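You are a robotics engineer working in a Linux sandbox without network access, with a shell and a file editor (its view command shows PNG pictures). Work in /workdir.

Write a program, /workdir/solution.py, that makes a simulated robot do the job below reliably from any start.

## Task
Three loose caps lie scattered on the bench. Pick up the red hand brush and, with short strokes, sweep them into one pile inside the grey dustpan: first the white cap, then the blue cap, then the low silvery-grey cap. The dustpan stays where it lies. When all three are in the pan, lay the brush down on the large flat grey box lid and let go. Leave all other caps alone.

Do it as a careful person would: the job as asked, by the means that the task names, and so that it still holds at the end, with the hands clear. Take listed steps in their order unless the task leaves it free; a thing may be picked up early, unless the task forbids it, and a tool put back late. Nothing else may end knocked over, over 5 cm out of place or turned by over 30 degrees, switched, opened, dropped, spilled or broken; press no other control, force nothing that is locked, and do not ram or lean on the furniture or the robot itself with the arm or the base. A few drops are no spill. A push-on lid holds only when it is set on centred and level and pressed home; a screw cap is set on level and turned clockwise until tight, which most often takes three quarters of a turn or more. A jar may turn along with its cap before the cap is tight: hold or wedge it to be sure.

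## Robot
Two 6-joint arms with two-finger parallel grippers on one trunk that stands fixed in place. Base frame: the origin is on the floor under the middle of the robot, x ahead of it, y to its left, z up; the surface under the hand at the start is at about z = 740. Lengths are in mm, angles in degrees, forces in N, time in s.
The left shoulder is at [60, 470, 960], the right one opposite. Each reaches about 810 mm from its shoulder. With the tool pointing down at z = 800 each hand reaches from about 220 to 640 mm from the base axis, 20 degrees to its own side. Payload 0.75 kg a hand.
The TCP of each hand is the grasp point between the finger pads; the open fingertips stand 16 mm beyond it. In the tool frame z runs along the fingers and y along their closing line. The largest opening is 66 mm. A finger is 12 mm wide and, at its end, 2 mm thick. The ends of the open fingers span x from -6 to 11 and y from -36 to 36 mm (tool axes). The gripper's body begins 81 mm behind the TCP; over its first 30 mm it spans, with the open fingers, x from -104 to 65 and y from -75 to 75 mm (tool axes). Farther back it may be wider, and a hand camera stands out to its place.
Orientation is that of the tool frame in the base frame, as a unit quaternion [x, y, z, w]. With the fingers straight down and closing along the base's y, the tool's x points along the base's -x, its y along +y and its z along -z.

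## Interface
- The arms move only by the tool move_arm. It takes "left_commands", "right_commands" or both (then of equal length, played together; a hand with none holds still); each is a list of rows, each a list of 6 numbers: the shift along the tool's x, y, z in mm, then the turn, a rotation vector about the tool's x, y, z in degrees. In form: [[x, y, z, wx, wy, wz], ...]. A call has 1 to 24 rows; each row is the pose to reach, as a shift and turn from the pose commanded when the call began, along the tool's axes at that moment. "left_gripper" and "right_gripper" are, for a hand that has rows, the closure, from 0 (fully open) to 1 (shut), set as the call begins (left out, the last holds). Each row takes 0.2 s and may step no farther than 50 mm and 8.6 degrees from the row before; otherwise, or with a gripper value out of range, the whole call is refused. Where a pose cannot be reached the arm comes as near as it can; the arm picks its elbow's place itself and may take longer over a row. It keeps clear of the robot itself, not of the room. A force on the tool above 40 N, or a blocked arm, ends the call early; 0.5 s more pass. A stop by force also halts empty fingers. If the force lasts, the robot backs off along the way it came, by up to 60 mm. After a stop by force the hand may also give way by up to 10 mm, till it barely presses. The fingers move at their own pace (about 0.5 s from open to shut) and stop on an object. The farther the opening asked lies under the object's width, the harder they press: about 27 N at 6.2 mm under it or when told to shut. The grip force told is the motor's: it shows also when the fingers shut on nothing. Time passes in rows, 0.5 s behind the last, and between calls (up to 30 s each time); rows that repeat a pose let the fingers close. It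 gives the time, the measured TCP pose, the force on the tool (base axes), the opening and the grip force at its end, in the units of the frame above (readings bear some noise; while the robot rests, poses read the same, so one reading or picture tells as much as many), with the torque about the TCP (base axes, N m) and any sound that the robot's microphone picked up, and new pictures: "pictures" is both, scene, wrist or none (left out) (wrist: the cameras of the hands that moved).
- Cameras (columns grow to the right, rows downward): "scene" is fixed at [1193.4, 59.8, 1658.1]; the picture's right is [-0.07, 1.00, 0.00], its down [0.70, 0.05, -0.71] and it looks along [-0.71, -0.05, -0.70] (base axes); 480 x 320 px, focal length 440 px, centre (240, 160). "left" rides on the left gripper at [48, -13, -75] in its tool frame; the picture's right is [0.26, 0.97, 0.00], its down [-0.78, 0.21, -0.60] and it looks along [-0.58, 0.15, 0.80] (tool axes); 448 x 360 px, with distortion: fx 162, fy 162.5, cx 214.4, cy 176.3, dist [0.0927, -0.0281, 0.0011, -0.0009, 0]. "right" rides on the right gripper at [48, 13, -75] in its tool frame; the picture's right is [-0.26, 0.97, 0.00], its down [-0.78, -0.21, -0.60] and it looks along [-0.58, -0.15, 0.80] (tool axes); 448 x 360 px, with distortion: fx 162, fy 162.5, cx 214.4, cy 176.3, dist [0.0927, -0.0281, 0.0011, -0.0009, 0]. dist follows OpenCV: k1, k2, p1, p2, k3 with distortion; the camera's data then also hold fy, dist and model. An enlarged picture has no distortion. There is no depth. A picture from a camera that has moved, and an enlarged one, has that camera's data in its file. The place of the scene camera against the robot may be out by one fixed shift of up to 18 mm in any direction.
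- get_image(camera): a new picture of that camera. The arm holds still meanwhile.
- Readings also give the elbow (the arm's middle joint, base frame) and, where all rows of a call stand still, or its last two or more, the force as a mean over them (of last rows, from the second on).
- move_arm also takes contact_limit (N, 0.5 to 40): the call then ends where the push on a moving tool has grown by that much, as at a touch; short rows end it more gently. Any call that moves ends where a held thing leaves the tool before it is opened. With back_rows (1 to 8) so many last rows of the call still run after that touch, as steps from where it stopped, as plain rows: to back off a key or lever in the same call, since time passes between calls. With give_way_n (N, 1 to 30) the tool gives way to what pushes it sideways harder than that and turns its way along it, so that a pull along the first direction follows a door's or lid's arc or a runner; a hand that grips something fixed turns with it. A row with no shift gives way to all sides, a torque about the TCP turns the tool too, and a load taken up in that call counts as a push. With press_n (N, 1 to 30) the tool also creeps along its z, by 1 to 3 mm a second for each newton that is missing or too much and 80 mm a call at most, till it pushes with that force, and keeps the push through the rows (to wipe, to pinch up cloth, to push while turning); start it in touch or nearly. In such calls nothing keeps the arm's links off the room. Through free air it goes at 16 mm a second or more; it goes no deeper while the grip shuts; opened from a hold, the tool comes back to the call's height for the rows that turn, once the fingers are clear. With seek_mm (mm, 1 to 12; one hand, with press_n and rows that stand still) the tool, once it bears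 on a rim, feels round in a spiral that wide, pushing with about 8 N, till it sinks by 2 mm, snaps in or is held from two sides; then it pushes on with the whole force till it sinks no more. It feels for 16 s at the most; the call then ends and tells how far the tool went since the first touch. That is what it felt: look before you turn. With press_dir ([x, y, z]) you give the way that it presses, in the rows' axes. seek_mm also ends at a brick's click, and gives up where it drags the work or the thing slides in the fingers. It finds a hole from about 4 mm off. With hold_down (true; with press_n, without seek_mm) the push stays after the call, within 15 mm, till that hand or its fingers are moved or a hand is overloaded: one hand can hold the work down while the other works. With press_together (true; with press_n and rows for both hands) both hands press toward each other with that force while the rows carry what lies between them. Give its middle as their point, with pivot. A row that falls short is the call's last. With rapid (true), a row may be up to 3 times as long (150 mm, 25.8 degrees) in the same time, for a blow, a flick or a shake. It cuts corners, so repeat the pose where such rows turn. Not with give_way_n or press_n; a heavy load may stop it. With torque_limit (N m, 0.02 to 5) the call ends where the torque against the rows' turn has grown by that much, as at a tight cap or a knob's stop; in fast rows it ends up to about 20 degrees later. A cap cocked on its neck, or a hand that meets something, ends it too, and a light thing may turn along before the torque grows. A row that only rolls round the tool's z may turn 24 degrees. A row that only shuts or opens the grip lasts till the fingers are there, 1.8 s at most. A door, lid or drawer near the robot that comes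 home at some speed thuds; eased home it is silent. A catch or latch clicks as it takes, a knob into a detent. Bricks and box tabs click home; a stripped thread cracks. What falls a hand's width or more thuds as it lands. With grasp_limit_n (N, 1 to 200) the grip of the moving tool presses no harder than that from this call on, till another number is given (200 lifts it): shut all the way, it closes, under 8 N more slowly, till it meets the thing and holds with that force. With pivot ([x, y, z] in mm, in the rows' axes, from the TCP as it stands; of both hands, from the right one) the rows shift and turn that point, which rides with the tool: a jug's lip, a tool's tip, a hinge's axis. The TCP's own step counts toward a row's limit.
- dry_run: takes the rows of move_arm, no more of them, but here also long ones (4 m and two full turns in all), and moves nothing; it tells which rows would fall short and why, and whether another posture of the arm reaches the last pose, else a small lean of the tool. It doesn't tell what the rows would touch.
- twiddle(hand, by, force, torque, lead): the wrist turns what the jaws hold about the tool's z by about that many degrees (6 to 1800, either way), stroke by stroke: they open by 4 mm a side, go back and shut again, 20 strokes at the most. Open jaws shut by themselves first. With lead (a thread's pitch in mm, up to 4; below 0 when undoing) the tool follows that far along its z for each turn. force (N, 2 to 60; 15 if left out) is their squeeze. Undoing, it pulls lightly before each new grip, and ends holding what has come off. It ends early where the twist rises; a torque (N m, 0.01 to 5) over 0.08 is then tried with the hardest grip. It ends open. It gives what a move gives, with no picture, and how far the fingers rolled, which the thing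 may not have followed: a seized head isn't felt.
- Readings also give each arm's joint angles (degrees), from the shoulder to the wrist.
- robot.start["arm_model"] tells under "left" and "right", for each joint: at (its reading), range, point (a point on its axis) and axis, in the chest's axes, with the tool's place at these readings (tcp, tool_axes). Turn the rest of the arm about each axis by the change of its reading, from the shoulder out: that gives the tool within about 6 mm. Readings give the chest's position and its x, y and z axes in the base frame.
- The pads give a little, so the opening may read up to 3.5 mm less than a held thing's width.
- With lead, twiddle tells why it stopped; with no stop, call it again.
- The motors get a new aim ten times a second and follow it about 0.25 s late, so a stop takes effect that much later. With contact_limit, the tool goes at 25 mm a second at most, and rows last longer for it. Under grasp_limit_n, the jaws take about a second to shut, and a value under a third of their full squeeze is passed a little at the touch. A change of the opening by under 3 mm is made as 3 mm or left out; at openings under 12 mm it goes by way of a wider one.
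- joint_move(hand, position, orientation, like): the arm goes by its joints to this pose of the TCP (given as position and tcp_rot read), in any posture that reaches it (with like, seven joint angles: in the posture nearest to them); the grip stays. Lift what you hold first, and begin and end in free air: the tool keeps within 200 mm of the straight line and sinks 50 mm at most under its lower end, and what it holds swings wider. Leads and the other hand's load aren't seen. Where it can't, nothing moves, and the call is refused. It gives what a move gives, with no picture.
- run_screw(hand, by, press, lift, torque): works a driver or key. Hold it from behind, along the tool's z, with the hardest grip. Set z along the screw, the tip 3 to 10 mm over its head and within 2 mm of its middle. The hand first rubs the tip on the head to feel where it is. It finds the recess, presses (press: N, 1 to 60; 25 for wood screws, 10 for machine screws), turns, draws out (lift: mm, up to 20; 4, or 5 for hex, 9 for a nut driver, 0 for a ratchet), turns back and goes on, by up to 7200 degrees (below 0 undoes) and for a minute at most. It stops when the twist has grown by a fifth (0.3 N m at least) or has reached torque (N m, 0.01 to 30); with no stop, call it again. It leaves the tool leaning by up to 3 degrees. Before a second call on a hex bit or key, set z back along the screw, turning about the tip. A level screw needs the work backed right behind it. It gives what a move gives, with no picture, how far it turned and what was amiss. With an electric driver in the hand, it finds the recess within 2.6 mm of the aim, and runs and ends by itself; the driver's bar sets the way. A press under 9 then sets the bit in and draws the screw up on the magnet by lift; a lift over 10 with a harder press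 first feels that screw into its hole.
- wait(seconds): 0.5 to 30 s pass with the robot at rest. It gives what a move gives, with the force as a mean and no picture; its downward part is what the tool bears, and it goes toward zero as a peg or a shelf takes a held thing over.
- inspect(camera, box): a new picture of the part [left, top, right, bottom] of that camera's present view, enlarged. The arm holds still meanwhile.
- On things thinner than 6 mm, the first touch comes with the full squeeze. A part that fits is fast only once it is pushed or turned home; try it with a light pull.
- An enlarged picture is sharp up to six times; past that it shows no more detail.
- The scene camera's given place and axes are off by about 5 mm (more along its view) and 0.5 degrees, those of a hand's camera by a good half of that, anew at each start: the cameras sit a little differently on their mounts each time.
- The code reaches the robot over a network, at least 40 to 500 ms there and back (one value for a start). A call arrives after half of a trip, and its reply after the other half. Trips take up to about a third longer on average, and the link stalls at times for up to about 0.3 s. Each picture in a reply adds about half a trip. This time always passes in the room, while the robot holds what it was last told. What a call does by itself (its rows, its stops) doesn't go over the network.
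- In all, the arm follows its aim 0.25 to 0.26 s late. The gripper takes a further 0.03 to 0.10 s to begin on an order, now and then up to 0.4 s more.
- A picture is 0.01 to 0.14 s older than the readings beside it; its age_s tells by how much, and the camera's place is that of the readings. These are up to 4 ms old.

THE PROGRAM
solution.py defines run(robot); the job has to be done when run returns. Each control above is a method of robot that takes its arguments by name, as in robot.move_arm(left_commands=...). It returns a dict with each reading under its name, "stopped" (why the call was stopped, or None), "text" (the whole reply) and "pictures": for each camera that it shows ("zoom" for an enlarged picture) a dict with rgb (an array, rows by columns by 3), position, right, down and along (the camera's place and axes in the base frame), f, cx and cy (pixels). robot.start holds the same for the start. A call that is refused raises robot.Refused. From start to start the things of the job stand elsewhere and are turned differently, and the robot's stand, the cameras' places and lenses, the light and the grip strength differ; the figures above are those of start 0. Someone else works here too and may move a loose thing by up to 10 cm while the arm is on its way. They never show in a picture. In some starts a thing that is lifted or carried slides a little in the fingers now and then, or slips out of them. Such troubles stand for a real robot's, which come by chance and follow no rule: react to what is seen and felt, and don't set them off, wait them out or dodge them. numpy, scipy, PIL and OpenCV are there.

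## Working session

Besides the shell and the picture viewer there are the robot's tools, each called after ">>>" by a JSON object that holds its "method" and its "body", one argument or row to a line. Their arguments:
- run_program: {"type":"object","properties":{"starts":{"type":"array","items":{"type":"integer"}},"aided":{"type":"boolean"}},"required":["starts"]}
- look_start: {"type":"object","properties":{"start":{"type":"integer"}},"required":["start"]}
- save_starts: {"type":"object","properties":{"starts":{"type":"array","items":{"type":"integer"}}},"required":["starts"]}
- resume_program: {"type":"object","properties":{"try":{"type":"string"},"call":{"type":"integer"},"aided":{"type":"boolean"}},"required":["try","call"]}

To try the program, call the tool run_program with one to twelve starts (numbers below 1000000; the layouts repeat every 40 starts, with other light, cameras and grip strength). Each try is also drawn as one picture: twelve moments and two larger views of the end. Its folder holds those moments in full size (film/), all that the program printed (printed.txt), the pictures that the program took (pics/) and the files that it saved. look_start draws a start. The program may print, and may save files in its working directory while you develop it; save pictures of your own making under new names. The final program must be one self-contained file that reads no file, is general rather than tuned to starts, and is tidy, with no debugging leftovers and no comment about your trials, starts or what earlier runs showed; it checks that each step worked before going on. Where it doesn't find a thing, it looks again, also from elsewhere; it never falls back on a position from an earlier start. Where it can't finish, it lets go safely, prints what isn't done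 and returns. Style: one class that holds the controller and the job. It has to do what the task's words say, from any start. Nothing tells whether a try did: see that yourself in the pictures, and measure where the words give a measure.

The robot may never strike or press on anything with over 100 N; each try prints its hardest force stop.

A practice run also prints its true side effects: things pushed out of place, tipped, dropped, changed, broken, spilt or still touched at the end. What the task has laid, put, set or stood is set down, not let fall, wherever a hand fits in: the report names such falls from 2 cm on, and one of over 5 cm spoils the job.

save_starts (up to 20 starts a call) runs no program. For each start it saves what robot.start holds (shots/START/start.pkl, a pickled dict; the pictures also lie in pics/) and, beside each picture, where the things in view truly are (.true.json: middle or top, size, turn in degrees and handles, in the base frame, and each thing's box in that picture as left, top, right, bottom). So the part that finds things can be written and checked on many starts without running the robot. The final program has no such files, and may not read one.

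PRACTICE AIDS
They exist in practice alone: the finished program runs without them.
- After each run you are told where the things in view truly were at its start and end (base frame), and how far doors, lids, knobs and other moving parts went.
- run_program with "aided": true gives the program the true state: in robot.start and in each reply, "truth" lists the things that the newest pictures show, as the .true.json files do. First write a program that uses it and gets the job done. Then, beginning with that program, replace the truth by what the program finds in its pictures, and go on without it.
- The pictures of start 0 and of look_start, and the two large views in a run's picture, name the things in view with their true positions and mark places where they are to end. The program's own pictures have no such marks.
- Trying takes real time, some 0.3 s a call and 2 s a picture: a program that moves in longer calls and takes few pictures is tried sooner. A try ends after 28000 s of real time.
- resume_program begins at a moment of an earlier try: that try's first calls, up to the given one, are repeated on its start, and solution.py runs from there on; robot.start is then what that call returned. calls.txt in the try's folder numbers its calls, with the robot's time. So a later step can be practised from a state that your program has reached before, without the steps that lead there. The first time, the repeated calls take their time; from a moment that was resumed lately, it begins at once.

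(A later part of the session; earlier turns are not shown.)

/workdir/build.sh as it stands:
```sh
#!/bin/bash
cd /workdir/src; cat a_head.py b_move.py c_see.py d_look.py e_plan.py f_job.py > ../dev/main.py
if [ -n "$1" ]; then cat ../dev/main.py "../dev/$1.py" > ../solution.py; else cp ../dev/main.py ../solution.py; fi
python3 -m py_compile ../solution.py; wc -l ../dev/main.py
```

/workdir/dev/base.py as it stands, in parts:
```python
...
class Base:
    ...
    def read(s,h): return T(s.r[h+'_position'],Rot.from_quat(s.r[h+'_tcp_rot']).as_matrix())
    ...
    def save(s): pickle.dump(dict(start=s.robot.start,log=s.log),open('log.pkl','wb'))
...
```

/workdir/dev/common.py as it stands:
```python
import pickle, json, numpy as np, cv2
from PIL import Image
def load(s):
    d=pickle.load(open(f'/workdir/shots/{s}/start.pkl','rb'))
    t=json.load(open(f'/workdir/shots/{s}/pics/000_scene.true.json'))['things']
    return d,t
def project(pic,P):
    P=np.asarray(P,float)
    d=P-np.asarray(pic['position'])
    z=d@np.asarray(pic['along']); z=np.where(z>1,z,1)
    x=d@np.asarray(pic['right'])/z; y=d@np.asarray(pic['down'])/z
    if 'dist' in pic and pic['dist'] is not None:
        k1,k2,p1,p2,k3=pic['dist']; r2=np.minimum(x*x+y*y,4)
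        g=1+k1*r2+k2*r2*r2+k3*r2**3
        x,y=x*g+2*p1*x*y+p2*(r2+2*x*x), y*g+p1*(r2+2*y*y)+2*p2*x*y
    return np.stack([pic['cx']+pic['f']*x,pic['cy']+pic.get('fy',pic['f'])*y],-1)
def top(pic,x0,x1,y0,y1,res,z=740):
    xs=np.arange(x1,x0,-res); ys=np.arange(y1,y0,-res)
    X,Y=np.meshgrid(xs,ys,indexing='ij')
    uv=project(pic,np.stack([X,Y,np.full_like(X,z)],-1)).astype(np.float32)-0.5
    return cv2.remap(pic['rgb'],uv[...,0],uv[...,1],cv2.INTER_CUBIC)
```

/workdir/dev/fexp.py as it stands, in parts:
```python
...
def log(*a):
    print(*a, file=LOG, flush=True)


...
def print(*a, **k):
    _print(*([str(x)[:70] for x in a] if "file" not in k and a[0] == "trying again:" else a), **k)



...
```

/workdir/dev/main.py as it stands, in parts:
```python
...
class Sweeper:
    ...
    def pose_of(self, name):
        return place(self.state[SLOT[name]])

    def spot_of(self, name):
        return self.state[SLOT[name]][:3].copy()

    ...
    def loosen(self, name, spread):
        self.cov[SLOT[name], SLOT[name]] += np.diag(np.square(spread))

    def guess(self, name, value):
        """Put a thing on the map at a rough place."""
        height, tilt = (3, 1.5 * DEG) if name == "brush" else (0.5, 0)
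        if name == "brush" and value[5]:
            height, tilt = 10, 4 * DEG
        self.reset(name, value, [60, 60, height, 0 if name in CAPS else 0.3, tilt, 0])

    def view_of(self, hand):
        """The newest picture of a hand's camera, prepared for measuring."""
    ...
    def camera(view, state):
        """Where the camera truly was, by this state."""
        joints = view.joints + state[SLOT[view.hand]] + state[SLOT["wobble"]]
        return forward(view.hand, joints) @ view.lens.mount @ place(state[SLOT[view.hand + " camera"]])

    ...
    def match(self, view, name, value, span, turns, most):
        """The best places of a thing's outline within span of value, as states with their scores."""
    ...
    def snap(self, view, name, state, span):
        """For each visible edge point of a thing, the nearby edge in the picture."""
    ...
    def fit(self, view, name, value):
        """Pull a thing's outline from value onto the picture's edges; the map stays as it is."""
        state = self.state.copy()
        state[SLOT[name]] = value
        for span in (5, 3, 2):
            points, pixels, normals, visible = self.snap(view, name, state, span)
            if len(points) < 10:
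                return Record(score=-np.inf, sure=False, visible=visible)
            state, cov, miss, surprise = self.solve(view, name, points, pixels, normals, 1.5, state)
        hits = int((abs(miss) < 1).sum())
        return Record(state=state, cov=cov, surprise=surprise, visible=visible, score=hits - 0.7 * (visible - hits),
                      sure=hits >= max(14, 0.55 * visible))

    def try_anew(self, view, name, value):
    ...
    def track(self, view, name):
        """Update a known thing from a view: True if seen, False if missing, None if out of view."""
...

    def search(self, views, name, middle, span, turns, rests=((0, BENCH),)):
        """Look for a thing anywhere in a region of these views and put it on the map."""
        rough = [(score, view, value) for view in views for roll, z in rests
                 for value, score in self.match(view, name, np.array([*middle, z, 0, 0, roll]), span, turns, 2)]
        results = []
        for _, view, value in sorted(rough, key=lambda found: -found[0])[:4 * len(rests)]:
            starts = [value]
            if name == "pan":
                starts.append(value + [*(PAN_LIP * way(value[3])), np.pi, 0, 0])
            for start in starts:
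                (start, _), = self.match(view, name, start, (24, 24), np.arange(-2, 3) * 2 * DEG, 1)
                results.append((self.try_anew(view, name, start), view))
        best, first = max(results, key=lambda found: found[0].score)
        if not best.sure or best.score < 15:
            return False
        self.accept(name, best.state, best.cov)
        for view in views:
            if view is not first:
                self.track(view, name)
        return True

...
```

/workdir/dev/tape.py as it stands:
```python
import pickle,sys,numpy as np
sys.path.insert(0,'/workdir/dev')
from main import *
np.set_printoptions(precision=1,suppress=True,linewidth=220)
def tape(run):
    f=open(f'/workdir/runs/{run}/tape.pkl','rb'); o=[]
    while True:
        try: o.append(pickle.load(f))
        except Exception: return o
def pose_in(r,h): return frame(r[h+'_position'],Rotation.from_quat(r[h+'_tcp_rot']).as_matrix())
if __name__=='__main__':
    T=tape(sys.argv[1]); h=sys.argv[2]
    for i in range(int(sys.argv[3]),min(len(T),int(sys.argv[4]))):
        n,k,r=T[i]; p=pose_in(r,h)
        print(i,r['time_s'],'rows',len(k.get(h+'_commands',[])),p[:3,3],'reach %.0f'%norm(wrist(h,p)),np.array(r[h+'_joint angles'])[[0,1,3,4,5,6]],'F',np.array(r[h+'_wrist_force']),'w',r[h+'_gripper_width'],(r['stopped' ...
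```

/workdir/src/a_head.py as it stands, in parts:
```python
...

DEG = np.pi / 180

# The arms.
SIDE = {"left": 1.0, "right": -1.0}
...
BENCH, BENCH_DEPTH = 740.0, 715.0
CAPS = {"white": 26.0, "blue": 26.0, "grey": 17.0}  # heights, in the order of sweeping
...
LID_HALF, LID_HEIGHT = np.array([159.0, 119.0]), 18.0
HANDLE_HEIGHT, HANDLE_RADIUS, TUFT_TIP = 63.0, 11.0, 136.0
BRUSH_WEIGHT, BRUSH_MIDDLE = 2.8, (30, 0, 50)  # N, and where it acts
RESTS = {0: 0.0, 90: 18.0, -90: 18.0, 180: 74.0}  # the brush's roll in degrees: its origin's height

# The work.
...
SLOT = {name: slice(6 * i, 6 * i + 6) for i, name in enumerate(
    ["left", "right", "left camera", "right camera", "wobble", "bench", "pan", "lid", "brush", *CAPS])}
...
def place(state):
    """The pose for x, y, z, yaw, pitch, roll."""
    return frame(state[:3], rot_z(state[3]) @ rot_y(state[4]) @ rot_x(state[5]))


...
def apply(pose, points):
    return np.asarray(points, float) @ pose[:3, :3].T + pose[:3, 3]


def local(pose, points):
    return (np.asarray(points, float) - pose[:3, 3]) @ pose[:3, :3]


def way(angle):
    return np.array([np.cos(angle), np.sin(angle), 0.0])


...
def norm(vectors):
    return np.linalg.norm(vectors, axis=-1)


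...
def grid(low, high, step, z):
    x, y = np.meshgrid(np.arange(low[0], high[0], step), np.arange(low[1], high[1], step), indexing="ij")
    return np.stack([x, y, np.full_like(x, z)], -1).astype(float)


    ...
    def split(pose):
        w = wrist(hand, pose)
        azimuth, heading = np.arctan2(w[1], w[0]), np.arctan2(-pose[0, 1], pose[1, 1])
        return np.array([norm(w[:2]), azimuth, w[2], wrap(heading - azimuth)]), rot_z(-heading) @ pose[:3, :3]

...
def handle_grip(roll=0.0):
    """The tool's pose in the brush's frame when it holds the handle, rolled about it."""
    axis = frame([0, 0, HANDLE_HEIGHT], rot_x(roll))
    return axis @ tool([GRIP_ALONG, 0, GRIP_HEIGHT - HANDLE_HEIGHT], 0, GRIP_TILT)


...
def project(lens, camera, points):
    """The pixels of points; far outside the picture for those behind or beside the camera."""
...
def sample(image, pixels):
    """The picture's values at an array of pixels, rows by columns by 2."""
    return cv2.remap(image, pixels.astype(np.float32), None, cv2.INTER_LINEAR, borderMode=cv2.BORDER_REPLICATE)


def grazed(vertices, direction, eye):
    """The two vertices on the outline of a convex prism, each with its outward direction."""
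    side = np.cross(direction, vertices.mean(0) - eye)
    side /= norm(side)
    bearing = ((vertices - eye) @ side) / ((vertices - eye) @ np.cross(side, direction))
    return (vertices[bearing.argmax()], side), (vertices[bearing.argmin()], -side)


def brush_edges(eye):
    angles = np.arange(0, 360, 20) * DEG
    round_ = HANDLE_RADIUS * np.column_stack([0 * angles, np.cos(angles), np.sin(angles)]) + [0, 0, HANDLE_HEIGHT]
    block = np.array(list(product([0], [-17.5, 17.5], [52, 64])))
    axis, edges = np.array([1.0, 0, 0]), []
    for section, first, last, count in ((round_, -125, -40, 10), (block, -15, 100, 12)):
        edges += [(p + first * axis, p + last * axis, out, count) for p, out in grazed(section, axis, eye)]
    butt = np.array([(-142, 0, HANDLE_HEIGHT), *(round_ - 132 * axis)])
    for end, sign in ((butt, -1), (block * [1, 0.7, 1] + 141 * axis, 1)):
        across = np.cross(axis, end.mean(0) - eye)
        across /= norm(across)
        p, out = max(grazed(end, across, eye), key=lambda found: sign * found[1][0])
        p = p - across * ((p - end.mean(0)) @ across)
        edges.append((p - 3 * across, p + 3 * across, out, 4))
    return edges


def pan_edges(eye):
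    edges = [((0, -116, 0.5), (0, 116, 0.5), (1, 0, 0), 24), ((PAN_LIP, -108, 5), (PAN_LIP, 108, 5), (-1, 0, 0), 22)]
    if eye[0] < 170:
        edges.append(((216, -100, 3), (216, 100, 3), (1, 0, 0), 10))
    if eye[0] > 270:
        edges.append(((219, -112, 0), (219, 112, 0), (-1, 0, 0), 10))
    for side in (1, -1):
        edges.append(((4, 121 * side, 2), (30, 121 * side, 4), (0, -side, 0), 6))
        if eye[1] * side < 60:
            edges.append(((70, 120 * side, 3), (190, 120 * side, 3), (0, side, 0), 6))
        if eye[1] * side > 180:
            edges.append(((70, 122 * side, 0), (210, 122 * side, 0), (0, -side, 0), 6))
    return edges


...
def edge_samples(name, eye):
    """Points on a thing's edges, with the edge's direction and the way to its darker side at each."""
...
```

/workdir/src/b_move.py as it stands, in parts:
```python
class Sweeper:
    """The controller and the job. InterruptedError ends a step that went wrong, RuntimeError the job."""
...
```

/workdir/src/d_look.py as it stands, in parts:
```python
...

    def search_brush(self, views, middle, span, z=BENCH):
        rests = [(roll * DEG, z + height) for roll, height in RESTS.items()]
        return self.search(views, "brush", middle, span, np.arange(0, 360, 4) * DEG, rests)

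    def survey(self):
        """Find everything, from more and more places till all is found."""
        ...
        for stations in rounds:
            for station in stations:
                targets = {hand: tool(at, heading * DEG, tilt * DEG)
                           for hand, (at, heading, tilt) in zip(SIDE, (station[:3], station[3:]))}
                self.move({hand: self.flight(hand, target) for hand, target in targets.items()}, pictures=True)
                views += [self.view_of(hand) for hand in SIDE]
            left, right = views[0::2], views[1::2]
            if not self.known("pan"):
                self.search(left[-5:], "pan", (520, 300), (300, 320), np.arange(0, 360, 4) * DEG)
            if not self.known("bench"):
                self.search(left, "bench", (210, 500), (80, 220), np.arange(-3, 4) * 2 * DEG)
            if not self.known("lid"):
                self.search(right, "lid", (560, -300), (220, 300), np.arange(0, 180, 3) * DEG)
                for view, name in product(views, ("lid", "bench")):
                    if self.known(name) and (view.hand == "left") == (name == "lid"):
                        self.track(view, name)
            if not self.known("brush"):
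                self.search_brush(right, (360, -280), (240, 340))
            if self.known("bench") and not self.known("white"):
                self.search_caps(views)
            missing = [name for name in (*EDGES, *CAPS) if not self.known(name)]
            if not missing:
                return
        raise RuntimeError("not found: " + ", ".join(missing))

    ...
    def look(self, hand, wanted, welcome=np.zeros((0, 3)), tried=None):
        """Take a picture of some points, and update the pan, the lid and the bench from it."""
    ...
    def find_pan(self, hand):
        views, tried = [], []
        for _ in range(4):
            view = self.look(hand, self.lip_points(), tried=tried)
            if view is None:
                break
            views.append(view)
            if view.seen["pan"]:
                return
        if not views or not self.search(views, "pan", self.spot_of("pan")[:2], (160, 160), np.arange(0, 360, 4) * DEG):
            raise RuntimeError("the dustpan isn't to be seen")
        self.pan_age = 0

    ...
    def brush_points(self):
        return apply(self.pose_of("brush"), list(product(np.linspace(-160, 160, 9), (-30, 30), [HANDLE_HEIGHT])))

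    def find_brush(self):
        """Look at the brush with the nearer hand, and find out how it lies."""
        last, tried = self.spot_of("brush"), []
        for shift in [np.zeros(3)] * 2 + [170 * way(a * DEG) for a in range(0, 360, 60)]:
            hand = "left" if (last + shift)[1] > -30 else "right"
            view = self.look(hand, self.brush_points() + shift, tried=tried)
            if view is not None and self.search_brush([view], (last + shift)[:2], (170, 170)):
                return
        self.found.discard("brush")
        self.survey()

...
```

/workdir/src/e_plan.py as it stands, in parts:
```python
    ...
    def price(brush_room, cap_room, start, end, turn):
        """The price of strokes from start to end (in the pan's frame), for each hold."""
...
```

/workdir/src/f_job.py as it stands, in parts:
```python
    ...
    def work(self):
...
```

View /workdir/pics/z.png

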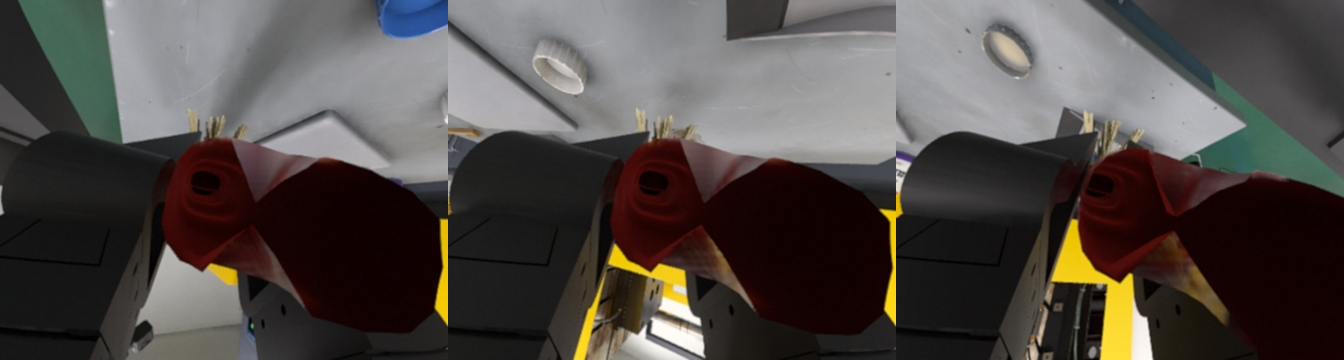

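```bash
cd /workdir/dev && ls ../runs | tail -32 | tr '\n' ' '; grep -H "take left" ../runs/0[23]*/log.txt | cut -c1-100; python3 - <<'EOF'
import sys; sys.path.insert(0,'.')
from tape import *
T = tape("034_start0")
for i in (18,22,23,57):
    r=T[i][2]; b=[t for t in r["truth"] if t["name"]=="hand brush"]
    print(i,b[0] if b else None)
EOF
```

```text
026_start53 026_start54 026_start64 026_start66 026_start72 026_start77 026_start79 027_start41 027_start42 027_start45 027_start47 027_start48 027_start53 027_start64 027_start66 027_start72 027_start77 028_start0 028_start20 029_start0 029_start20 029_start3 029_start7 030_start0 030_start20 031_start0 032_start0 033_start0 033_start20 033_start3 034_start0 034_start3 ../runs/033_start0/log.txt:[23 71s] take left w 19.2 tip 207.0
../runs/033_start20/log.txt:[24 74s] take left w 20.4 tip 187.0
../runs/034_start0/log.txt:[22 68s] take left w 19.2 tip 260
18 {'name': 'hand brush', 'centre': [357.0, -165.0, 779.0], 'size': [284.0, 36.0, 78.0], 'yaw': -75.0, 'tilt': 0, 'foot_top_z': [740.0, 818.0], 'handles': [[335.0, -83.0, 803.0]]}
22 {'name': 'hand brush', 'centre': [349.0, -162.0, 873.0], 'size': [284.0, 36.0, 78.0], 'yaw': -72.0, 'tilt': 9, 'foot_top_z': [812.0, 934.0], 'handles': [[324.0, -86.0, 910.0]]}
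23 {'name': 'hand brush', 'centre': [614.0, 108.0, 879.0], 'size': [284.0, 36.0, 78.0], 'yaw': -28.0, 'tilt': 8, 'foot_top_z': [820.0, 938.0], 'handles': [[542.0, 144.0, 915.0]]}
57 {'name': 'hand brush', 'centre': [249.0, 182.0, 916.0], 'size': [284.0, 36.0, 78.0], 'yaw': 16.0, 'tilt': 21, 'foot_top_z': [829.0, 1003.0], 'handles': [[181.0, 161.0, 968.0]]}
```

```bash
cd /workdir/dev && python3 - <<'EOF'
import sys; sys.path.insert(0,'.')
from tape import *
from PIL import Image
ims=[]
for run,idx in (("033_start0",(23,24)),("033_start20",(24,25)),("034_start0",(22,))):
    T = tape(run)
    for i in idx:
        if i>=len(T): continue
        r=T[i][2]; b=[t for t in r["truth"] if t["name"]=="hand brush"]
        p=pose_in(r,"left")
        if b and "left" in r["pictures"]:
            b=b[0]; print(run,i,b["tilt"],b["foot_top_z"],"tool tilt",np.arccos(-p[2,2])/DEG,"handle in tool",local(p,b["handles"][0]),"centre",local(p,b["centre"]),r["left_gripper_width"])
            ims.append(r["pictures"]["left"]["rgb"])
g=handle_grip(); print(local(g,(-85,0,63)),local(g,(0,0,39)),local(g,(-142,0,63)))
Image.fromarray(np.hstack(ims[::2])).save("/workdir/pics/z.png")
EOF
```

```text
033_start0 23 6 [847.0, 931.0] tool tilt 39.408975485592265 handle in tool [ 18.6   2.1 -34.7] centre [-32.4  -3.2  37.1] 19.2
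033_start20 24 8 [838.0, 925.0] tool tilt 40.041026002615084 handle in tool [ 23.8  -3.9 -29.8] centre [-27.2  -6.3  41.7] 20.4
034_start0 22 9 [812.0, 934.0] tool tilt 38.726889517025825 handle in tool [  8.   -2.6 -30.2] centre [-31.3   1.2  48.6] 19.2
[ 27.6   0.  -31. ] [-22.1   0.   42.1] [ 71.2   0.  -67.6]
```

View /workdir/pics/z.png

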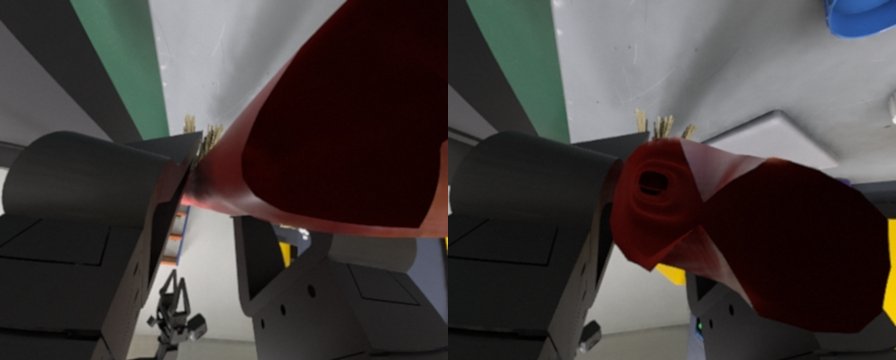

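```bash
cd /workdir/dev && cat > replay.py <<'EOF'
from tape import *
from PIL import Image
class End(Exception): pass
class Replay:
    class Refused(Exception): pass
    def __init__(s,T,upto): s.T,s.n,s.upto,s.start=T,0,upto,T[0][2]
    def __getattr__(s,name):
        def call(**k):
            if s.n>=s.upto: raise End
            s.n+=1; return s.T[s.n][2]
        return call
def upto(run,n):
    """The sweeper just before call n+1 is sent."""
    T=tape(run); s=Sweeper(Replay(T,n))
    try: s.work()
    except End: pass
    return s,T
def overlay(s,view,names,rgb,Z=3,state=None):
    state=s.state if state is None else state
    im=cv2.resize(rgb,None,fx=Z,fy=Z,interpolation=cv2.INTER_CUBIC); cam=s.camera(view,state)
    for name in names:
        pose=place(state[SLOT[name]])
        if name in CAPS: pts=np.array([29*way(a)+[0,0,CAPS[name]] for a in np.arange(0,6.28,0.3)])
        else: pts=edge_samples(name,local(pose,cam[:3,3]))[0]
        for p in project(view.lens,cam,apply(pose,pts)): cv2.circle(im,tuple(np.rint((p+0.5)*Z).astype(int).tolist()),2,(0,255,0),-1)
    return im
def show(*ims): Image.fromarray(np.hstack(ims)).save("/workdir/pics/z.png")
EOF
python3 - <<'EOF'
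from replay import *
s,T=upto("034_start0",18)
v=s.view_of("left"); print(s.state[SLOT["brush"]], np.sqrt(np.diag(s.cov))[SLOT["brush"]])
show(overlay(s,v,["brush"],T[18][2]["pictures"]["left"]["rgb"],2))
EOF
```

```text
[ 353.1 -154.   740.9   -1.3    0.     0. ] [ 4.5 11.6  2.9  0.   0.   0. ]
```

View /workdir/pics/z.png

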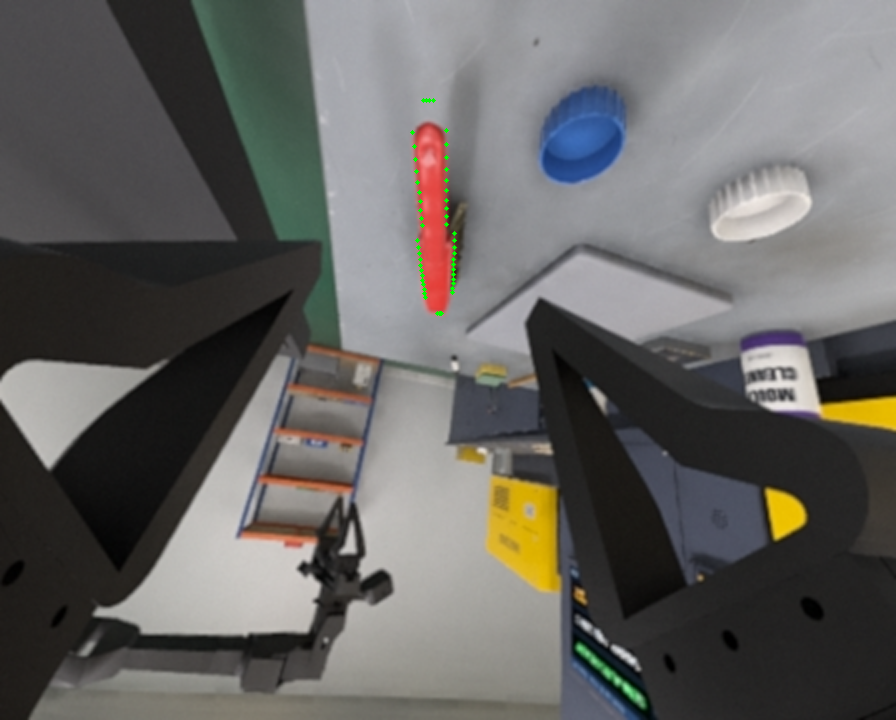

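```bash
cd /workdir/dev && python3 - <<'EOF'
from replay import *
from common import load
d,t=load(32); print([x for x in t if x["name"]=="hand brush"])
T=tape("030_start20")
ims=[]
for i,(n,k,r) in enumerate(T):
    b=[x for x in r.get("truth",[]) if x["name"]=="hand brush"]
    if b and b[0]["tilt"]>150: print(i,b[0],list(r["pictures"]))
    if b and b[0]["tilt"]>150:
        for c,p in r["pictures"].items(): ims.append(cv2.resize(p["rgb"],(448,360)))
ims.append(d["pictures"]["right"]["rgb"])
show(*ims[-3:])
EOF
cat views.py | head -30
```

```text
[{'name': 'hand brush', 'centre': [350.0, -178.0, 770.0], 'size': [284.0, 36.0, 78.0], 'yaw': -116.0, 'tilt': 177, 'foot_top_z': [723.0, 818.0], 'handles': [[388.0, -101.0, 751.0]], 'box': [180, 179, 250, 212]}]
35 {'name': 'hand brush', 'centre': [599.0, 361.0, 770.0], 'size': [284.0, 36.0, 78.0], 'yaw': -65.0, 'tilt': 177, 'foot_top_z': [723.0, 818.0], 'handles': [[562.0, 439.0, 751.0]]} []
36 {'name': 'hand brush', 'centre': [599.0, 361.0, 770.0], 'size': [284.0, 36.0, 78.0], 'yaw': -65.0, 'tilt': 177, 'foot_top_z': [723.0, 818.0], 'handles': [[562.0, 439.0, 751.0]]} []
37 {'name': 'hand brush', 'centre': [599.0, 361.0, 770.0], 'size': [284.0, 36.0, 78.0], 'yaw': -65.0, 'tilt': 177, 'foot_top_z': [723.0, 818.0], 'handles': [[562.0, 439.0, 751.0]]} ['left']
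38 {'name': 'hand brush', 'centre': [599.0, 361.0, 770.0], 'size': [284.0, 36.0, 78.0], 'yaw': -65.0, 'tilt': 177, 'foot_top_z': [723.0, 818.0], 'handles': [[562.0, 439.0, 751.0]]} []
import pickle, glob, numpy as np, cv2
from PIL import Image
STARTS=[41,42,45,47,48,53,64,66,72,77]
def views(n): return pickle.load(open(f'/workdir/runs/027_start{n}/views.pkl','rb'))
def sheet(ims,cols,name='z'):
    h=max(i.shape[0] for i in ims); w=max(i.shape[1] for i in ims); M=np.zeros((h*((len(ims)+cols-1)//cols),w*cols,3),np.uint8)
    for k,i in enumerate(ims): M[k//cols*h:k//cols*h+i.shape[0],k%cols*w:k%cols*w+i.shape[1]]=i if i.ndim==3 else i[...,None]
    Image.fromarray(M).save(f'/workdir/pics/{name}.png')
```

View /workdir/pics/z.png

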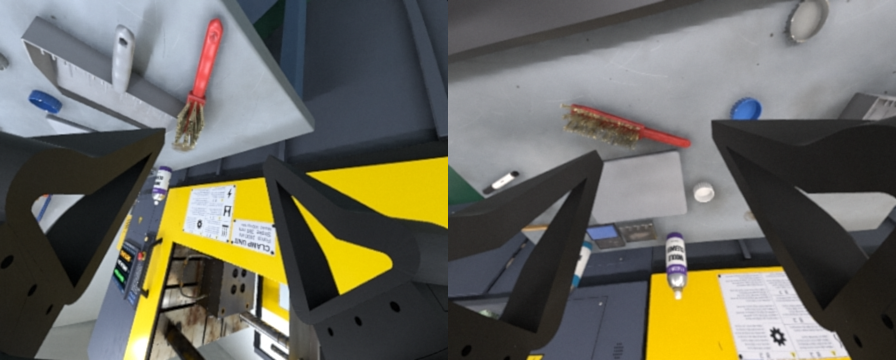

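```bash
cd /workdir && cat > dev/ed.py <<'EOF'
A, B, C, D, E, F = ("/workdir/src/%s.py" % n for n in "a_head b_move c_see d_look e_plan f_job".split())
def sub(path, old, new):
    s = open(path).read()
    assert s.count(old) == 1, (path, old, s.count(old))
    open(path, "w").write(s.replace(old, new))
def cut(path, first, last, new):
    """Replace from the start of `first` up to (not including) `last`."""
    s = open(path).read(); i = s.index(first); j = s.index(last, i + 1) if last else len(s)
    assert s.count(first) == 1, first
    open(path, "w").write(s[:i] + new + s[j:])
EOF
cd dev && python3 - <<'EOF'
from ed import *
sub(A, "RESTS = {0: 0.0, 90: 18.0, -90: 18.0, 180: 74.0}  # the brush's roll in degrees: its origin's height\n",
       "ON_BACK = np.array([0, 0, 69, 0, 3.4 * DEG, np.pi])  # how a toppled brush's state differs from a standing one's\n")
cut(A, "def brush_edges(eye):", "def pan_edges", '''def brush_edges(eye):
    angles = np.arange(0, 360, 20) * DEG
    round_ = HANDLE_RADIUS * np.column_stack([0 * angles, np.cos(angles), np.sin(angles)]) + [0, 0, HANDLE_HEIGHT]
    block = np.array(list(product([0], [-17.5, 17.5], [52, 64])))
    axis, edges, standing = np.array([1.0, 0, 0]), [], eye[2] > 0
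    for section, first, last, count in ((round_, -125, -40, 10), (block, -15, 100, 12)):
        edges += [(p + first * axis, p + last * axis, out, count) for p, out in grazed(section, axis, eye)
                  if standing or section is round_ or p[1] * eye[1] > 1500]
    butt = np.array([(-142, 0, HANDLE_HEIGHT), *(round_ - 132 * axis)])
    for end, sign in ((butt, -1), (block * [1, 0.7, 1] + 141 * axis, 1))[:1 + standing]:
        across = np.cross(axis, end.mean(0) - eye)
        across /= norm(across)
        p, out = max(grazed(end, across, eye), key=lambda found: sign * found[1][0])
        p = p - across * ((p - end.mean(0)) @ across)
        edges.append((p - 3 * across, p + 3 * across, out, 5))
    return edges


''')
sub(C, '''        if name == "brush" and value[5]:
            height, tilt = 10, 4 * DEG
''', '')
sub(C, '''        for span in (5, 3, 2):
''', '''        for span in (14, 7, 3, 2) if name == "brush" else (5, 3, 2):
''')
sub(C, '''        return Record(state=state, cov=cov, surprise=surprise, visible=visible, score=hits - 0.7 * (visible - hits),
                      sure=hits >= max(14, 0.55 * visible))
''', '''        score = hits - 0.7 * (visible - hits)
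        if name == "brush" and value[5]:
            score += 30 if self.bristles_show(view, state) else -np.inf
        return Record(state=state, cov=cov, surprise=surprise, visible=visible, score=score,
                      sure=hits >= max(14, 0.55 * visible) and score > -np.inf)

    def bristles_show(self, view, state):
        """Whether the picture is yellow where the bristles are by this state, and not beside them."""
        points = apply(place(state[SLOT["brush"]]), grid((10, -60), (110, 61), 4, 25))
        colour = sample(view.colour, project(view.lens, self.camera(view, state), points))
        yellow = colour[..., 1] - colour[..., 2]
        self.dbg = np.median(yellow[:, 13:18]) - np.median(yellow[:, [0, 1, -2, -1]])
        return np.median(yellow[:, 13:18]) - np.median(yellow[:, [0, 1, -2, -1]]) > 0.15
''')
sub(C, '''    def search(self, views, name, middle, span, turns, rests=((0, BENCH),)):
        """Look for a thing anywhere in a region of these views and put it on the map."""
        rough = [(score, view, value) for view in views for roll, z in rests
                 for value, score in self.match(view, name, np.array([*middle, z, 0, 0, roll]), span, turns, 2)]
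        results = []
        for _, view, value in sorted(rough, key=lambda found: -found[0])[:4 * len(rests)]:
''', '''    def search(self, views, name, middle, span, turns, z=BENCH):
        """Look for a thing anywhere in a region of these views and put it on the map."""
        rough, results = [], []
        for rest in (0, ON_BACK) if name == "brush" else (0,):
            found = [(score, view, value) for view in views
                     for value, score in self.match(view, name, np.array([*middle, z, 0, 0, 0]) + rest, span, turns, 2)]
            rough += sorted(found, key=lambda candidate: -candidate[0])[:4]
        for _, view, value in rough:
''')
sub(D, '''    def search_brush(self, views, middle, span, z=BENCH):
        rests = [(roll * DEG, z + height) for roll, height in RESTS.items()]
        return self.search(views, "brush", middle, span, np.arange(0, 360, 4) * DEG, rests)

''', '')
sub(D, 'self.search_brush(right, (360, -280), (240, 340))', 'self.search(right, "brush", (360, -280), (240, 340), ALL_ROUND)')
sub(D, '(300, 320), np.arange(0, 360, 4) * DEG)', '(300, 320), ALL_ROUND)')
sub(D, '(160, 160), np.arange(0, 360, 4) * DEG)', '(160, 160), ALL_ROUND)')
sub(A, "DEG = np.pi / 180\n", "DEG = np.pi / 180\nALL_ROUND = np.arange(0, 360, 4) * DEG\n")
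cut(D, "    def find_brush(self):", None, '''    def over_lid(self, points):
        return (abs(local(self.pose_of("lid"), points)[..., :2]) < LID_HALF).all(-1)

    def find_brush(self):
        """Look at the brush with the nearer hand, and find out how it lies."""
        last, tried = self.pose_of("brush"), []
        z = BENCH + LID_HEIGHT * self.over_lid(apply(last, BRUSH_MIDDLE))
        for shift in [np.zeros(3)] * 2 + [170 * way(a * DEG) for a in range(0, 360, 60)]:
            middle = (last[:3, 3] + shift)[:2]
            view = self.look("left" if middle[1] > -30 else "right", self.brush_points() + shift, tried=tried)
            if view is not None and self.search([view], "brush", middle, (170, 170), ALL_ROUND, z):
                return
        self.found.discard("brush")
        self.survey()

    def check_brush(self, hand):
        """Whether the hand sees the brush, its butt too, from close by where the map has it; the map is refined."""
        before, tried = self.spot_of("brush"), []
        self.loosen("brush", [4, 4, 1, 1 * DEG, 0, 0])
        for _ in range(3):
            view = self.look(hand, self.brush_points(), tried=tried)
            if view is None or not self.track(view, "brush") or norm(self.spot_of("brush") - before) > 25:
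                return False
            if (self.snap(view, "brush", self.state, 2)[0][:, 0] < -128).sum() > 2:
                break
        return True
''')
EOF
cd .. && ./build.sh dbg && cd dev && cat t_see.py | head -40; python3 - <<'EOF'
from replay import *
for run,n in (("034_start0",18),("034_start0",90),("034_start3",5)):
    s,T=upto(run,n); print(s.state[SLOT["brush"]], np.sqrt(np.diag(s.cov))[SLOT["brush"]], getattr(s,"dbg",0))
EOF
```

```text
1438 ../dev/main.py
import sys; sys.path.insert(0,'/workdir/dev')
src=open('/workdir/src/a_head.py').read()+'''
class S:
    def __init__(self):
        self.state=np.zeros(6*len(SLOT)); self.cov=np.zeros((len(self.state),)*2); self.found=set(); self.lens={}; self.holder=None
        for h in SIDE: self.reset(h,0,JOINT_SPREAD); self.reset(h+' camera',0,MOUNT_SPREAD)
        self.reset('wobble',0,WOBBLE_SPREAD)
    def reading(self,h): return frame(self.reply[h+'_position'],Rotation.from_quat(self.reply[h+'_tcp_rot']).as_matrix())
'''+open('/workdir/src/c_see.py').read()
exec(src)
from views import *
import time
np.set_printoptions(precision=1,suppress=True,linewidth=200)
def truth(tr):
    g=lambda k:[t for t in tr if t['name']==k]; o={}
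    r=sorted(g('ribbed cap'),key=lambda c:-c['centre'][0])+g('short-shot cap')
    for n,c in zip(CAPS,r): o[n]=np.array([*c['centre'][:2],0])
    p=g('dustpan')[0]; a=p['yaw']*DEG; o['pan']=np.array([*(p['centre'][:2]+171.5*way(a)[:2]),a+np.pi])
    for n,k in(('lid','packing box lid'),('brush','hand brush')): p=g(k)[0]; o[n]=np.array([*p['centre'][:2],p['yaw']*DEG])
    return o
def err(s,n,tr):
    v=s.state[SLOT[n]]; a=wrap(v[3]-tr[n][2]); 
    if n=='lid': a=wrap(2*a)/2
    return np.array([*(v[:2]-tr[n][:2]),a/DEG]) if s.known(n) else 'none'
if __name__=='__main__':
  R=[]
  for n in STARTS:
    D=views(n); tr=truth(D['start']['truth']); s=S(); V={}
    for k,o in enumerate(D['out']): s.reply=o['r']; V[k]=s.view_of(o['h'])
    t=time.time(); L=[V[k] for k in(0,5,6,7)]; Rr=[V[k] for k in (1,2)]
    s.search(L,'pan',(520,300),(300,300),np.arange(0,360,4)*DEG); t1=time.time()
    s.search(L,'bench',(210,500),(70,200),np.arange(-2,3)*2*DEG); t2=time.time()
    for v in Rr: s.track(v,'bench')
    s.search(Rr,'brush',(340,-280),(220,320),np.arange(0,360,4)*DEG,[(r*DEG,BENCH+z) for r,z in RESTS.items()]); t3=time.time()
    s.search(Rr+L,'lid',(560,-300),(200,280),np.arange(0,180,3)*DEG); t4=time.time()
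    print(n,'pan',err(s,'pan',tr),'bench',s.state[SLOT['bench']][[0,1,3]]/[1,1,DEG],'brush',err(s,'brush',tr),s.state[SLOT['brush']][[2,4,5]]/[1,DEG,DEG],'lid',err(s,'lid',tr),np.diff([t,t1,t2,t3,t4]))
    o=''
    for k,v in V.items():
        o+=''.join({True:c.upper(),False:c,None:'-'}[s.track(v,m)] if s.known(m) else '?' for m,c in(('pan','p'),('bench','e'),('lid','l'),('brush','b')))+' '
    print('   ',o); print('   pan',err(s,'pan',tr),'brush',err(s,'brush',tr),'lid',err(s,'lid',tr),s.state[:12]/DEG)
[ 355.7 -163.6  740.8   -1.3    0.     0. ] [3.7 5.5 2.8 0.  0.  0. ] 0.011619568
[ 617.6 -314.6  756.4    1.8    0.     0. ] [3.2 3.7 2.1 0.  0.  0. ] 0.039696217
[ 240.3 -188.   739.9    4.9    0.     0. ] [5.6 5.4 2.9 0.  0.  0. ] 0.0032212734
```

>>> {"method": "run_program", "body": {
  "starts": [3,7,32,34],
  "aided": true
}}

```text
start 3: the program ran to its end; ended at 98 s after 34 calls; force stops 0; side effects: none; picture: runs/035_start3/film.png
truly, at the start (base frame, mm): hand brush middle [240.0, -185.0, 779.0], turned -80.0 degrees; ribbed cap middle [566.0, -104.0, 753.0], turned 4.0 degrees; dustpan middle [425.0, 294.0, 772.0], turned -91.0 degrees; ribbed cap middle [337.0, -46.0, 753.0], turned 156.0 degrees; short-shot cap middle [269.0, 49.0, 748.0], turned -76.0 degrees; packing box lid middle [540.0, -340.0, 749.0], turned -90.0 degrees
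truly, at the end (base frame, mm): hand brush middle [540.0, 7.0, 758.0], turned -64.0 degrees; ribbed cap middle [472.0, -130.0, 753.0], turned 15.0 degrees; dustpan middle [425.0, 294.0, 772.0], turned -91.0 degrees; ribbed cap middle [337.0, -46.0, 753.0], turned 156.0 degrees; short-shot cap middle [269.0, 49.0, 748.0], turned -76.0 degrees; packing box lid middle [540.0, -340.0, 749.0], turned -90.0 degrees; marker pen middle [440.0, -700.0, 749.0], turned -70.0 degrees; sponge middle [540.0, -690.0, 756.0]
truly, parts that move: mould cleaner spray button slides from 0 (shut) to 3 (open) mm: -0 at the start, -0 to -0 on the way, -0 at the end
trying again: the brush isn't where it was
stopping: the brush lies on its side or back; not done: the white cap isn't in the pan, the blue cap isn't in the pan, the grey cap isn't in the pan, the brush isn't on the lid
calls 34 swept 0 laid False wall 58

start 7: the program ran to its end; ended at 314 s after 94 calls; force stops 0; side effects: none; picture: runs/035_start7/film.png
truly, at the start (base frame, mm): hand brush middle [361.0, -276.0, 779.0], turned 88.0 degrees; ribbed cap middle [588.0, -30.0, 753.0], turned 134.0 degrees; dustpan middle [506.0, 302.0, 772.0], turned 2.0 degrees; ribbed cap middle [434.0, 5.0, 753.0], turned 8.0 degrees; short-shot cap middle [346.0, 107.0, 748.0], turned 101.0 degrees; packing box lid middle [603.0, -290.0, 749.0], turned 92.0 degrees; left bench drawer middle [383.0, 150.0, 616.0], slid to 0.0 (shut 0.0, open 360.0)
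truly, at the end (base frame, mm): hand brush middle [536.0, -21.0, 770.0], turned -40.0 degrees; ribbed cap middle [532.0, 298.0, 757.0], turned 97.0 degrees; dustpan middle [500.0, 303.0, 772.0], turned 1.0 degrees; ribbed cap middle [696.0, 257.0, 754.0], turned -70.0 degrees; short-shot cap middle [346.0, 107.0, 748.0], turned 101.0 degrees; packing box lid middle [603.0, -290.0, 749.0], turned 92.0 degrees; marker pen middle [540.0, -650.0, 749.0], turned -70.0 degrees
truly, parts that move: left bench drawer slides from 0 (shut) to 360 (open) mm: 0 at the start, 0 to 0 on the way, 0 at the end; mould cleaner spray button slides from 0 (shut) to 3 (open) mm: -0 at the start, -0 to -0 on the way, -0 at the end
trying again: the brush isn't where it was
stopping: the brush lies on its side or back; not done: the blue cap isn't in the pan, the grey cap isn't in the pan, the brush isn't on the lid
calls 94 swept 1 laid False wall 214

start 32: the program ran to its end; ended at 25 s after 6 calls; force stops 0; side effects: none; picture: runs/035_start32/film.png
truly, at the start (base frame, mm): hand brush middle [350.0, -178.0, 770.0], turned -116.0 degrees; ribbed cap middle [575.0, -25.0, 753.0], turned -38.0 degrees; dustpan middle [442.0, 395.0, 772.0], turned -16.0 degrees; ribbed cap middle [359.0, 72.0, 753.0], turned -126.0 degrees; short-shot cap middle [229.0, 154.0, 748.0], turned -159.0 degrees; packing box lid middle [540.0, -240.0, 749.0], turned -90.0 degrees
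truly, at the end (base frame, mm): hand brush middle [350.0, -178.0, 770.0], turned -116.0 degrees; ribbed cap middle [575.0, -25.0, 753.0], turned -38.0 degrees; dustpan middle [442.0, 395.0, 772.0], turned -16.0 degrees; ribbed cap middle [359.0, 72.0, 753.0], turned -126.0 degrees; short-shot cap middle [229.0, 154.0, 748.0], turned -159.0 degrees; packing box lid middle [540.0, -240.0, 749.0], turned -90.0 degrees; marker pen middle [440.0, -600.0, 749.0], turned -70.0 degrees; sponge middle [540.0, -590.0, 756.0]
truly, parts that move: mould release spray button slides from 0 (shut) to 3 (open) mm: -0 at the start, -0 to -0 on the way, -0 at the end; mould cleaner spray button slides from 0 (shut) to 3 (open) mm: -0 at the start, -0 to -0 on the way, -0 at the end
stopping: the brush lies on its side or back; not done: the white cap isn't in the pan, the blue cap isn't in the pan, the grey cap isn't in the pan, the brush isn't on the lid
calls 6 swept 0 laid False wall 20

start 34: the program ran to its end; ended at 378 s after 115 calls; force stops 0; side effects: none; picture: runs/035_start34/film.png
truly, at the start (base frame, mm): hand brush middle [312.0, -122.0, 779.0], turned -64.0 degrees; ribbed cap middle [560.0, 93.0, 753.0], turned -35.0 degrees; dustpan middle [526.0, 422.0, 772.0], turned -174.0 degrees; ribbed cap middle [414.0, 77.0, 753.0], turned -71.0 degrees; short-shot cap middle [251.0, 136.0, 748.0], turned 29.0 degrees; packing box lid middle [566.0, -251.0, 749.0], turned 82.0 degrees
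truly, at the end (base frame, mm): hand brush middle [567.0, -248.0, 797.0], turned 98.0 degrees; ribbed cap middle [513.0, 397.0, 757.0], turned -108.0 degrees; dustpan middle [529.0, 423.0, 772.0], turned -174.0 degrees; ribbed cap middle [465.0, 427.0, 757.0], turned -96.0 degrees; short-shot cap middle [451.0, 371.0, 753.0], turned -24.0 degrees; packing box lid middle [566.0, -251.0, 749.0], turned 82.0 degrees; marker pen middle [490.0, -600.0, 749.0], turned -70.0 degrees; sponge middle [590.0, -590.0, 756.0]
truly, parts that move: left bench drawer slides from 0 (shut) to 360 (open) mm: 0 at the start, 0 to 0 on the way, 0 at the end; emergency stop button slides from 0 (shut) to 6 (open) mm: 0 at the start, 0 to 0 on the way, 0 at the end
calls 115 swept 3 laid True wall 252
```

```bash
cd /workdir && cat > dev/lg.sh <<'EOF'
#!/bin/bash
# lg.sh RUN [from [to]]: the log without routine lines
grep -v "\] look\|track_caps\|sweep_stroke" /workdir/runs/$1/log.txt | sed -n "${2:-9},${3:-999}p" | sed -e 's/ age [0-9a-z]*//; s/find_cap //; s/next_stroke [a-z]* /   > /; s/ price.*//; s/  */ /g; s/\. / /g; s/\.\]/]/g' | cut -c1-150
EOF
chmod +x dev/lg.sh; dev/lg.sh 035_start3; echo; dev/lg.sh 035_start7
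```

```text
 offs [-0.3 -0.2 -0.2 1 0.1 2.3 0.6 -0.3 -0.2 -3.1 0.3 0.1]
[7 32s] check_brush right True brush[ 238 -186]/-81/r0/z-1 e[-2 -1]/-1.2
[11 42s] take right w 33.5 tip None
[16 50s] put brush[ 320 -160]/-90/r0/z0 e[ 0 -3]/-1.0
[18 59s] check_brush left True brush[ 318 -160]/-89/r0/z-0 e[-2 -3]/-0.2
[22 67s] take left w 19.5 tip 219
[23 71s] white[ 563 -108] e[-3 -4] pan[420 119]/89 e[-2 -3]/-0.3 slide -1.0 w 19.5
[23 71s] > at [-223.6 -148.4] dir -166 turn 105 L 85.0 hold [ -1 116 14 -28] 
[26 82s] white[ 469 -132] e[-3 -2] pan[420 120]/89 e[-2 -3]/-0.3 slide 4.5 w 19.1 OFF along 12 side 2
[31 90s] put brush[560 20]/-45/r0/z0 e[20 13]/19.0
[32 92s] check_brush left False brush[560 20]/-45/r0/z0 e[20 13]/19.0
[32 92s] take raised the brush isn't where it was
[33 94s] find_brush brush[528 -6]/-59/r180/z69 e[-12 -13]/4.9

 offs [ 0.1 0.1 -0.3 1.7 -2.4 -0.6 -1 0 -0.1 0.7 0.3 2 ]
[7 31s] check_brush right True brush[ 361 -281]/87/r0/z-0 e[ 0 -5]/-0.8
[11 39s] take right w 33.6 tip None
[16 53s] put brush[ 360 -160]/-75/r0/z0 e[3 0]/-0.0
[18 61s] check_brush left True brush[ 358 -165]/-75/r0/z-1 e[ 1 -5]/-0.2
[22 69s] take left w 20.9 tip 202
[23 73s] white[591 -38] e[ 3 -8] pan[688 302]/-178 e[10 -6]/-0.3 slide -3.0 w 20.9
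[23 73s] > at [107.4 336.6] dir 24 turn -158 L 70.0 hold [ 1 92 3 0] 
[26 84s] white[650 -14] e[ 3 -12] pan[688 302]/-178 e[11 -6]/-0.3 slide -1.0 w 20.9 OFF along -6 side -3
[26 84s] > at [ 47.7 314.9] dir 54 turn -128 L 110.0 hold [ 1 92 3 0] 
[29 98s] white[714 71] e[ 6 -12] pan[687 301]/-178 e[10 -7]/-0.5 slide -1.5 w 20.9 OFF along -4 side -2
[29 98s] > at [-20.6 230.6] dir 69 turn -112 L 80.0 hold [ 1 92 3 -14] 
[32 109s] white[742 136] e[ 6 -11] pan[687 300]/-178 e[ 9 -8]/-0.5 slide -2.5 w 20.9 OFF along -9 side -3
[32 109s] > at [-51.2 165.8] dir 92 turn -90 L 55.0 hold [ 1 116 3 -14] 
[35 120s] white[742 183] e[ 6 -11] pan[686 299]/-179 e[ 9 -9]/-0.5 slide -3.0 w 20.9 OFF along -7 side -1
[35 120s] > at [-52.9 117.1] dir 91 turn -90 L 120.0 hold [ 1 120 25 -28] 
[38 131s] white[751 295] e[ 10 -11] pan[687 298]/-178 e[ 9 -10]/-0.5 slide -2.5 w 20.9 OFF along -9 side -11
[38 131s] > at [-63.7 5.4] dir 99 turn -82 L 40.0 hold [ 1 92 3 0] 
[41 141s] white[754 330] e[ 16 -11] pan[689 298]/-178 e[ 11 -10]/-0.4 slide -1.0 w 20.9 OFF along -6 side -9
[41 141s] > at [-66.3 -30 ] dir -141 turn 38 L 35.0 hold [ -1 116 14 -14] 
[44 153s] white[722 311] e[ 11 -10] pan[688 296]/-178 e[ 11 -12]/-0.2 slide -0.5 w 20.9 OFF along 1 side -6
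[44 153s] > at [-34.4 -13.7] dir -148 turn 30 L 30.0 hold [ -1 116 14 -14] MOUNT gap 6
[48 162s] white[705 288] e[ 14 -13] pan[689 295]/-178 e[ 11 -13]/-0.1 slide -2.5 w 20.9 OFF along 2 side 10
[48 162s] > at [-16.1 7.5] dir -148 turn 30 L 55.0 hold [ -1 60 3 -14] 
[52 174s] white[661 254] e[ 14 -14] pan[688 297]/-178 e[ 11 -11]/-0.3 slide -3.0 w 20.9 OFF along 1 side 6
[52 174s] > at [28.1 43 ] dir 167 turn -15 L 120.0 hold [ -1 120 25 -28] 
[55 187s] white[550 290] e[11 -9] pan[688 298]/-178 e[ 11 -10]/-0.4 slide -3.5 w 20.6 OFF along -3 side -10
[55 187s] > at [138.4 4.3] stays
[56 191s] blue[439 -1] e[ 5 -6] pan[688 298]/-178 e[ 10 -10]/-0.4 slide -3.0 w 20.6
[56 191s] > at [257.6 291.6] dir 9 turn -172 L 120.0 hold [ 1 25 3 -14] 
[59 203s] blue[554 11] e[ 4 -9] pan[687 297]/-178 e[ 10 -11]/-0.4 slide -3.5 w 20.6 OFF along -4 side -7
[59 203s] > at [140.9 282.8] dir 24 turn -158 L 115.0 hold [ 1 60 3 -14] 
[63 218s] blue[655 53] e[ 3 -8] pan[687 297]/-179 e[ 10 -11]/-0.5 slide 0.5 w 20.6 OFF along -6 side -3
[63 218s] > at [ 38.1 243.6] dir 46 turn -135 L 120.0 hold [ 1 120 25 14] 
[67 232s] blue[735 117] e[ 4 -12] pan[687 297]/-178 e[ 10 -11]/-0.5 slide -4.5 w 20.9 OFF along -18 side -14
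[67 232s] > at [-43.2 180.9] dir 77 turn -105 L 30.0 hold [ 1 92 3 -14] 
[70 243s] blue[741 136] e[ 5 -12] pan[687 297]/-179 e[ 10 -11]/-0.5 slide -3.0 w 20.6 OFF along -10 side -1
[70 243s] > at [-49.2 161.8] dir 91 turn -90 L 45.0 hold [ 1 116 3 -14] 
[73 253s] blue[743 172] e[ 6 -12] pan[687 296]/-179 e[ 10 -12]/-0.5 slide -1.0 w 20.6 OFF along -10 side -3
[73 253s] > at [-52.5 125.8] dir 99 turn -82 L 15.0 hold [ 1 116 3 -14] 
[76 265s] blue[741 178] e[ 4 -12] pan[688 296]/-179 e[ 10 -12]/-0.6 slide -3.5 w 20.6 OFF along -9 side 1
[76 265s] > at [-50.6 119.4] dir 91 turn -90 L 120.0 hold [ 1 120 25 -28] 
[79 276s] blue[747 295] e[ 7 -11] pan[687 297]/-179 e[ 10 -11]/-0.6 slide -1.0 w 20.6 OFF along -3 side -9
[79 276s] > at [-60.2 3 ] dir -134 turn 45 L 30.0 hold [ -1 60 3 -14] 
[82 284s] blue[728 272] e[ 9 -11] pan[687 296]/-178 e[ 10 -12]/-0.5 slide -0.5 w 20.6 OFF along 1 side 2
[82 284s] > at [-40.2 25.5] dir -148 turn 30 L 60.0 hold [ -1 92 3 -14] MOUNT gap 13
[86 293s] blue[706 247] e[ 10 -10] pan[685 295]/-179 e[ 14 -11]/-0.1 slide 4.5 w 20.6 OFF along 1 side 9
[91 305s] put brush[580 20]/-30/r0/z0 e[44 41]/10.0
[92 308s] check_brush left False brush[580 20]/-30/r0/z0 e[44 41]/10.0
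[92 308s] take raised the brush isn't where it was
[93 310s] find_brush brush[543 -29]/-40/r180/z69 e[ 7 -8]/0.1
```

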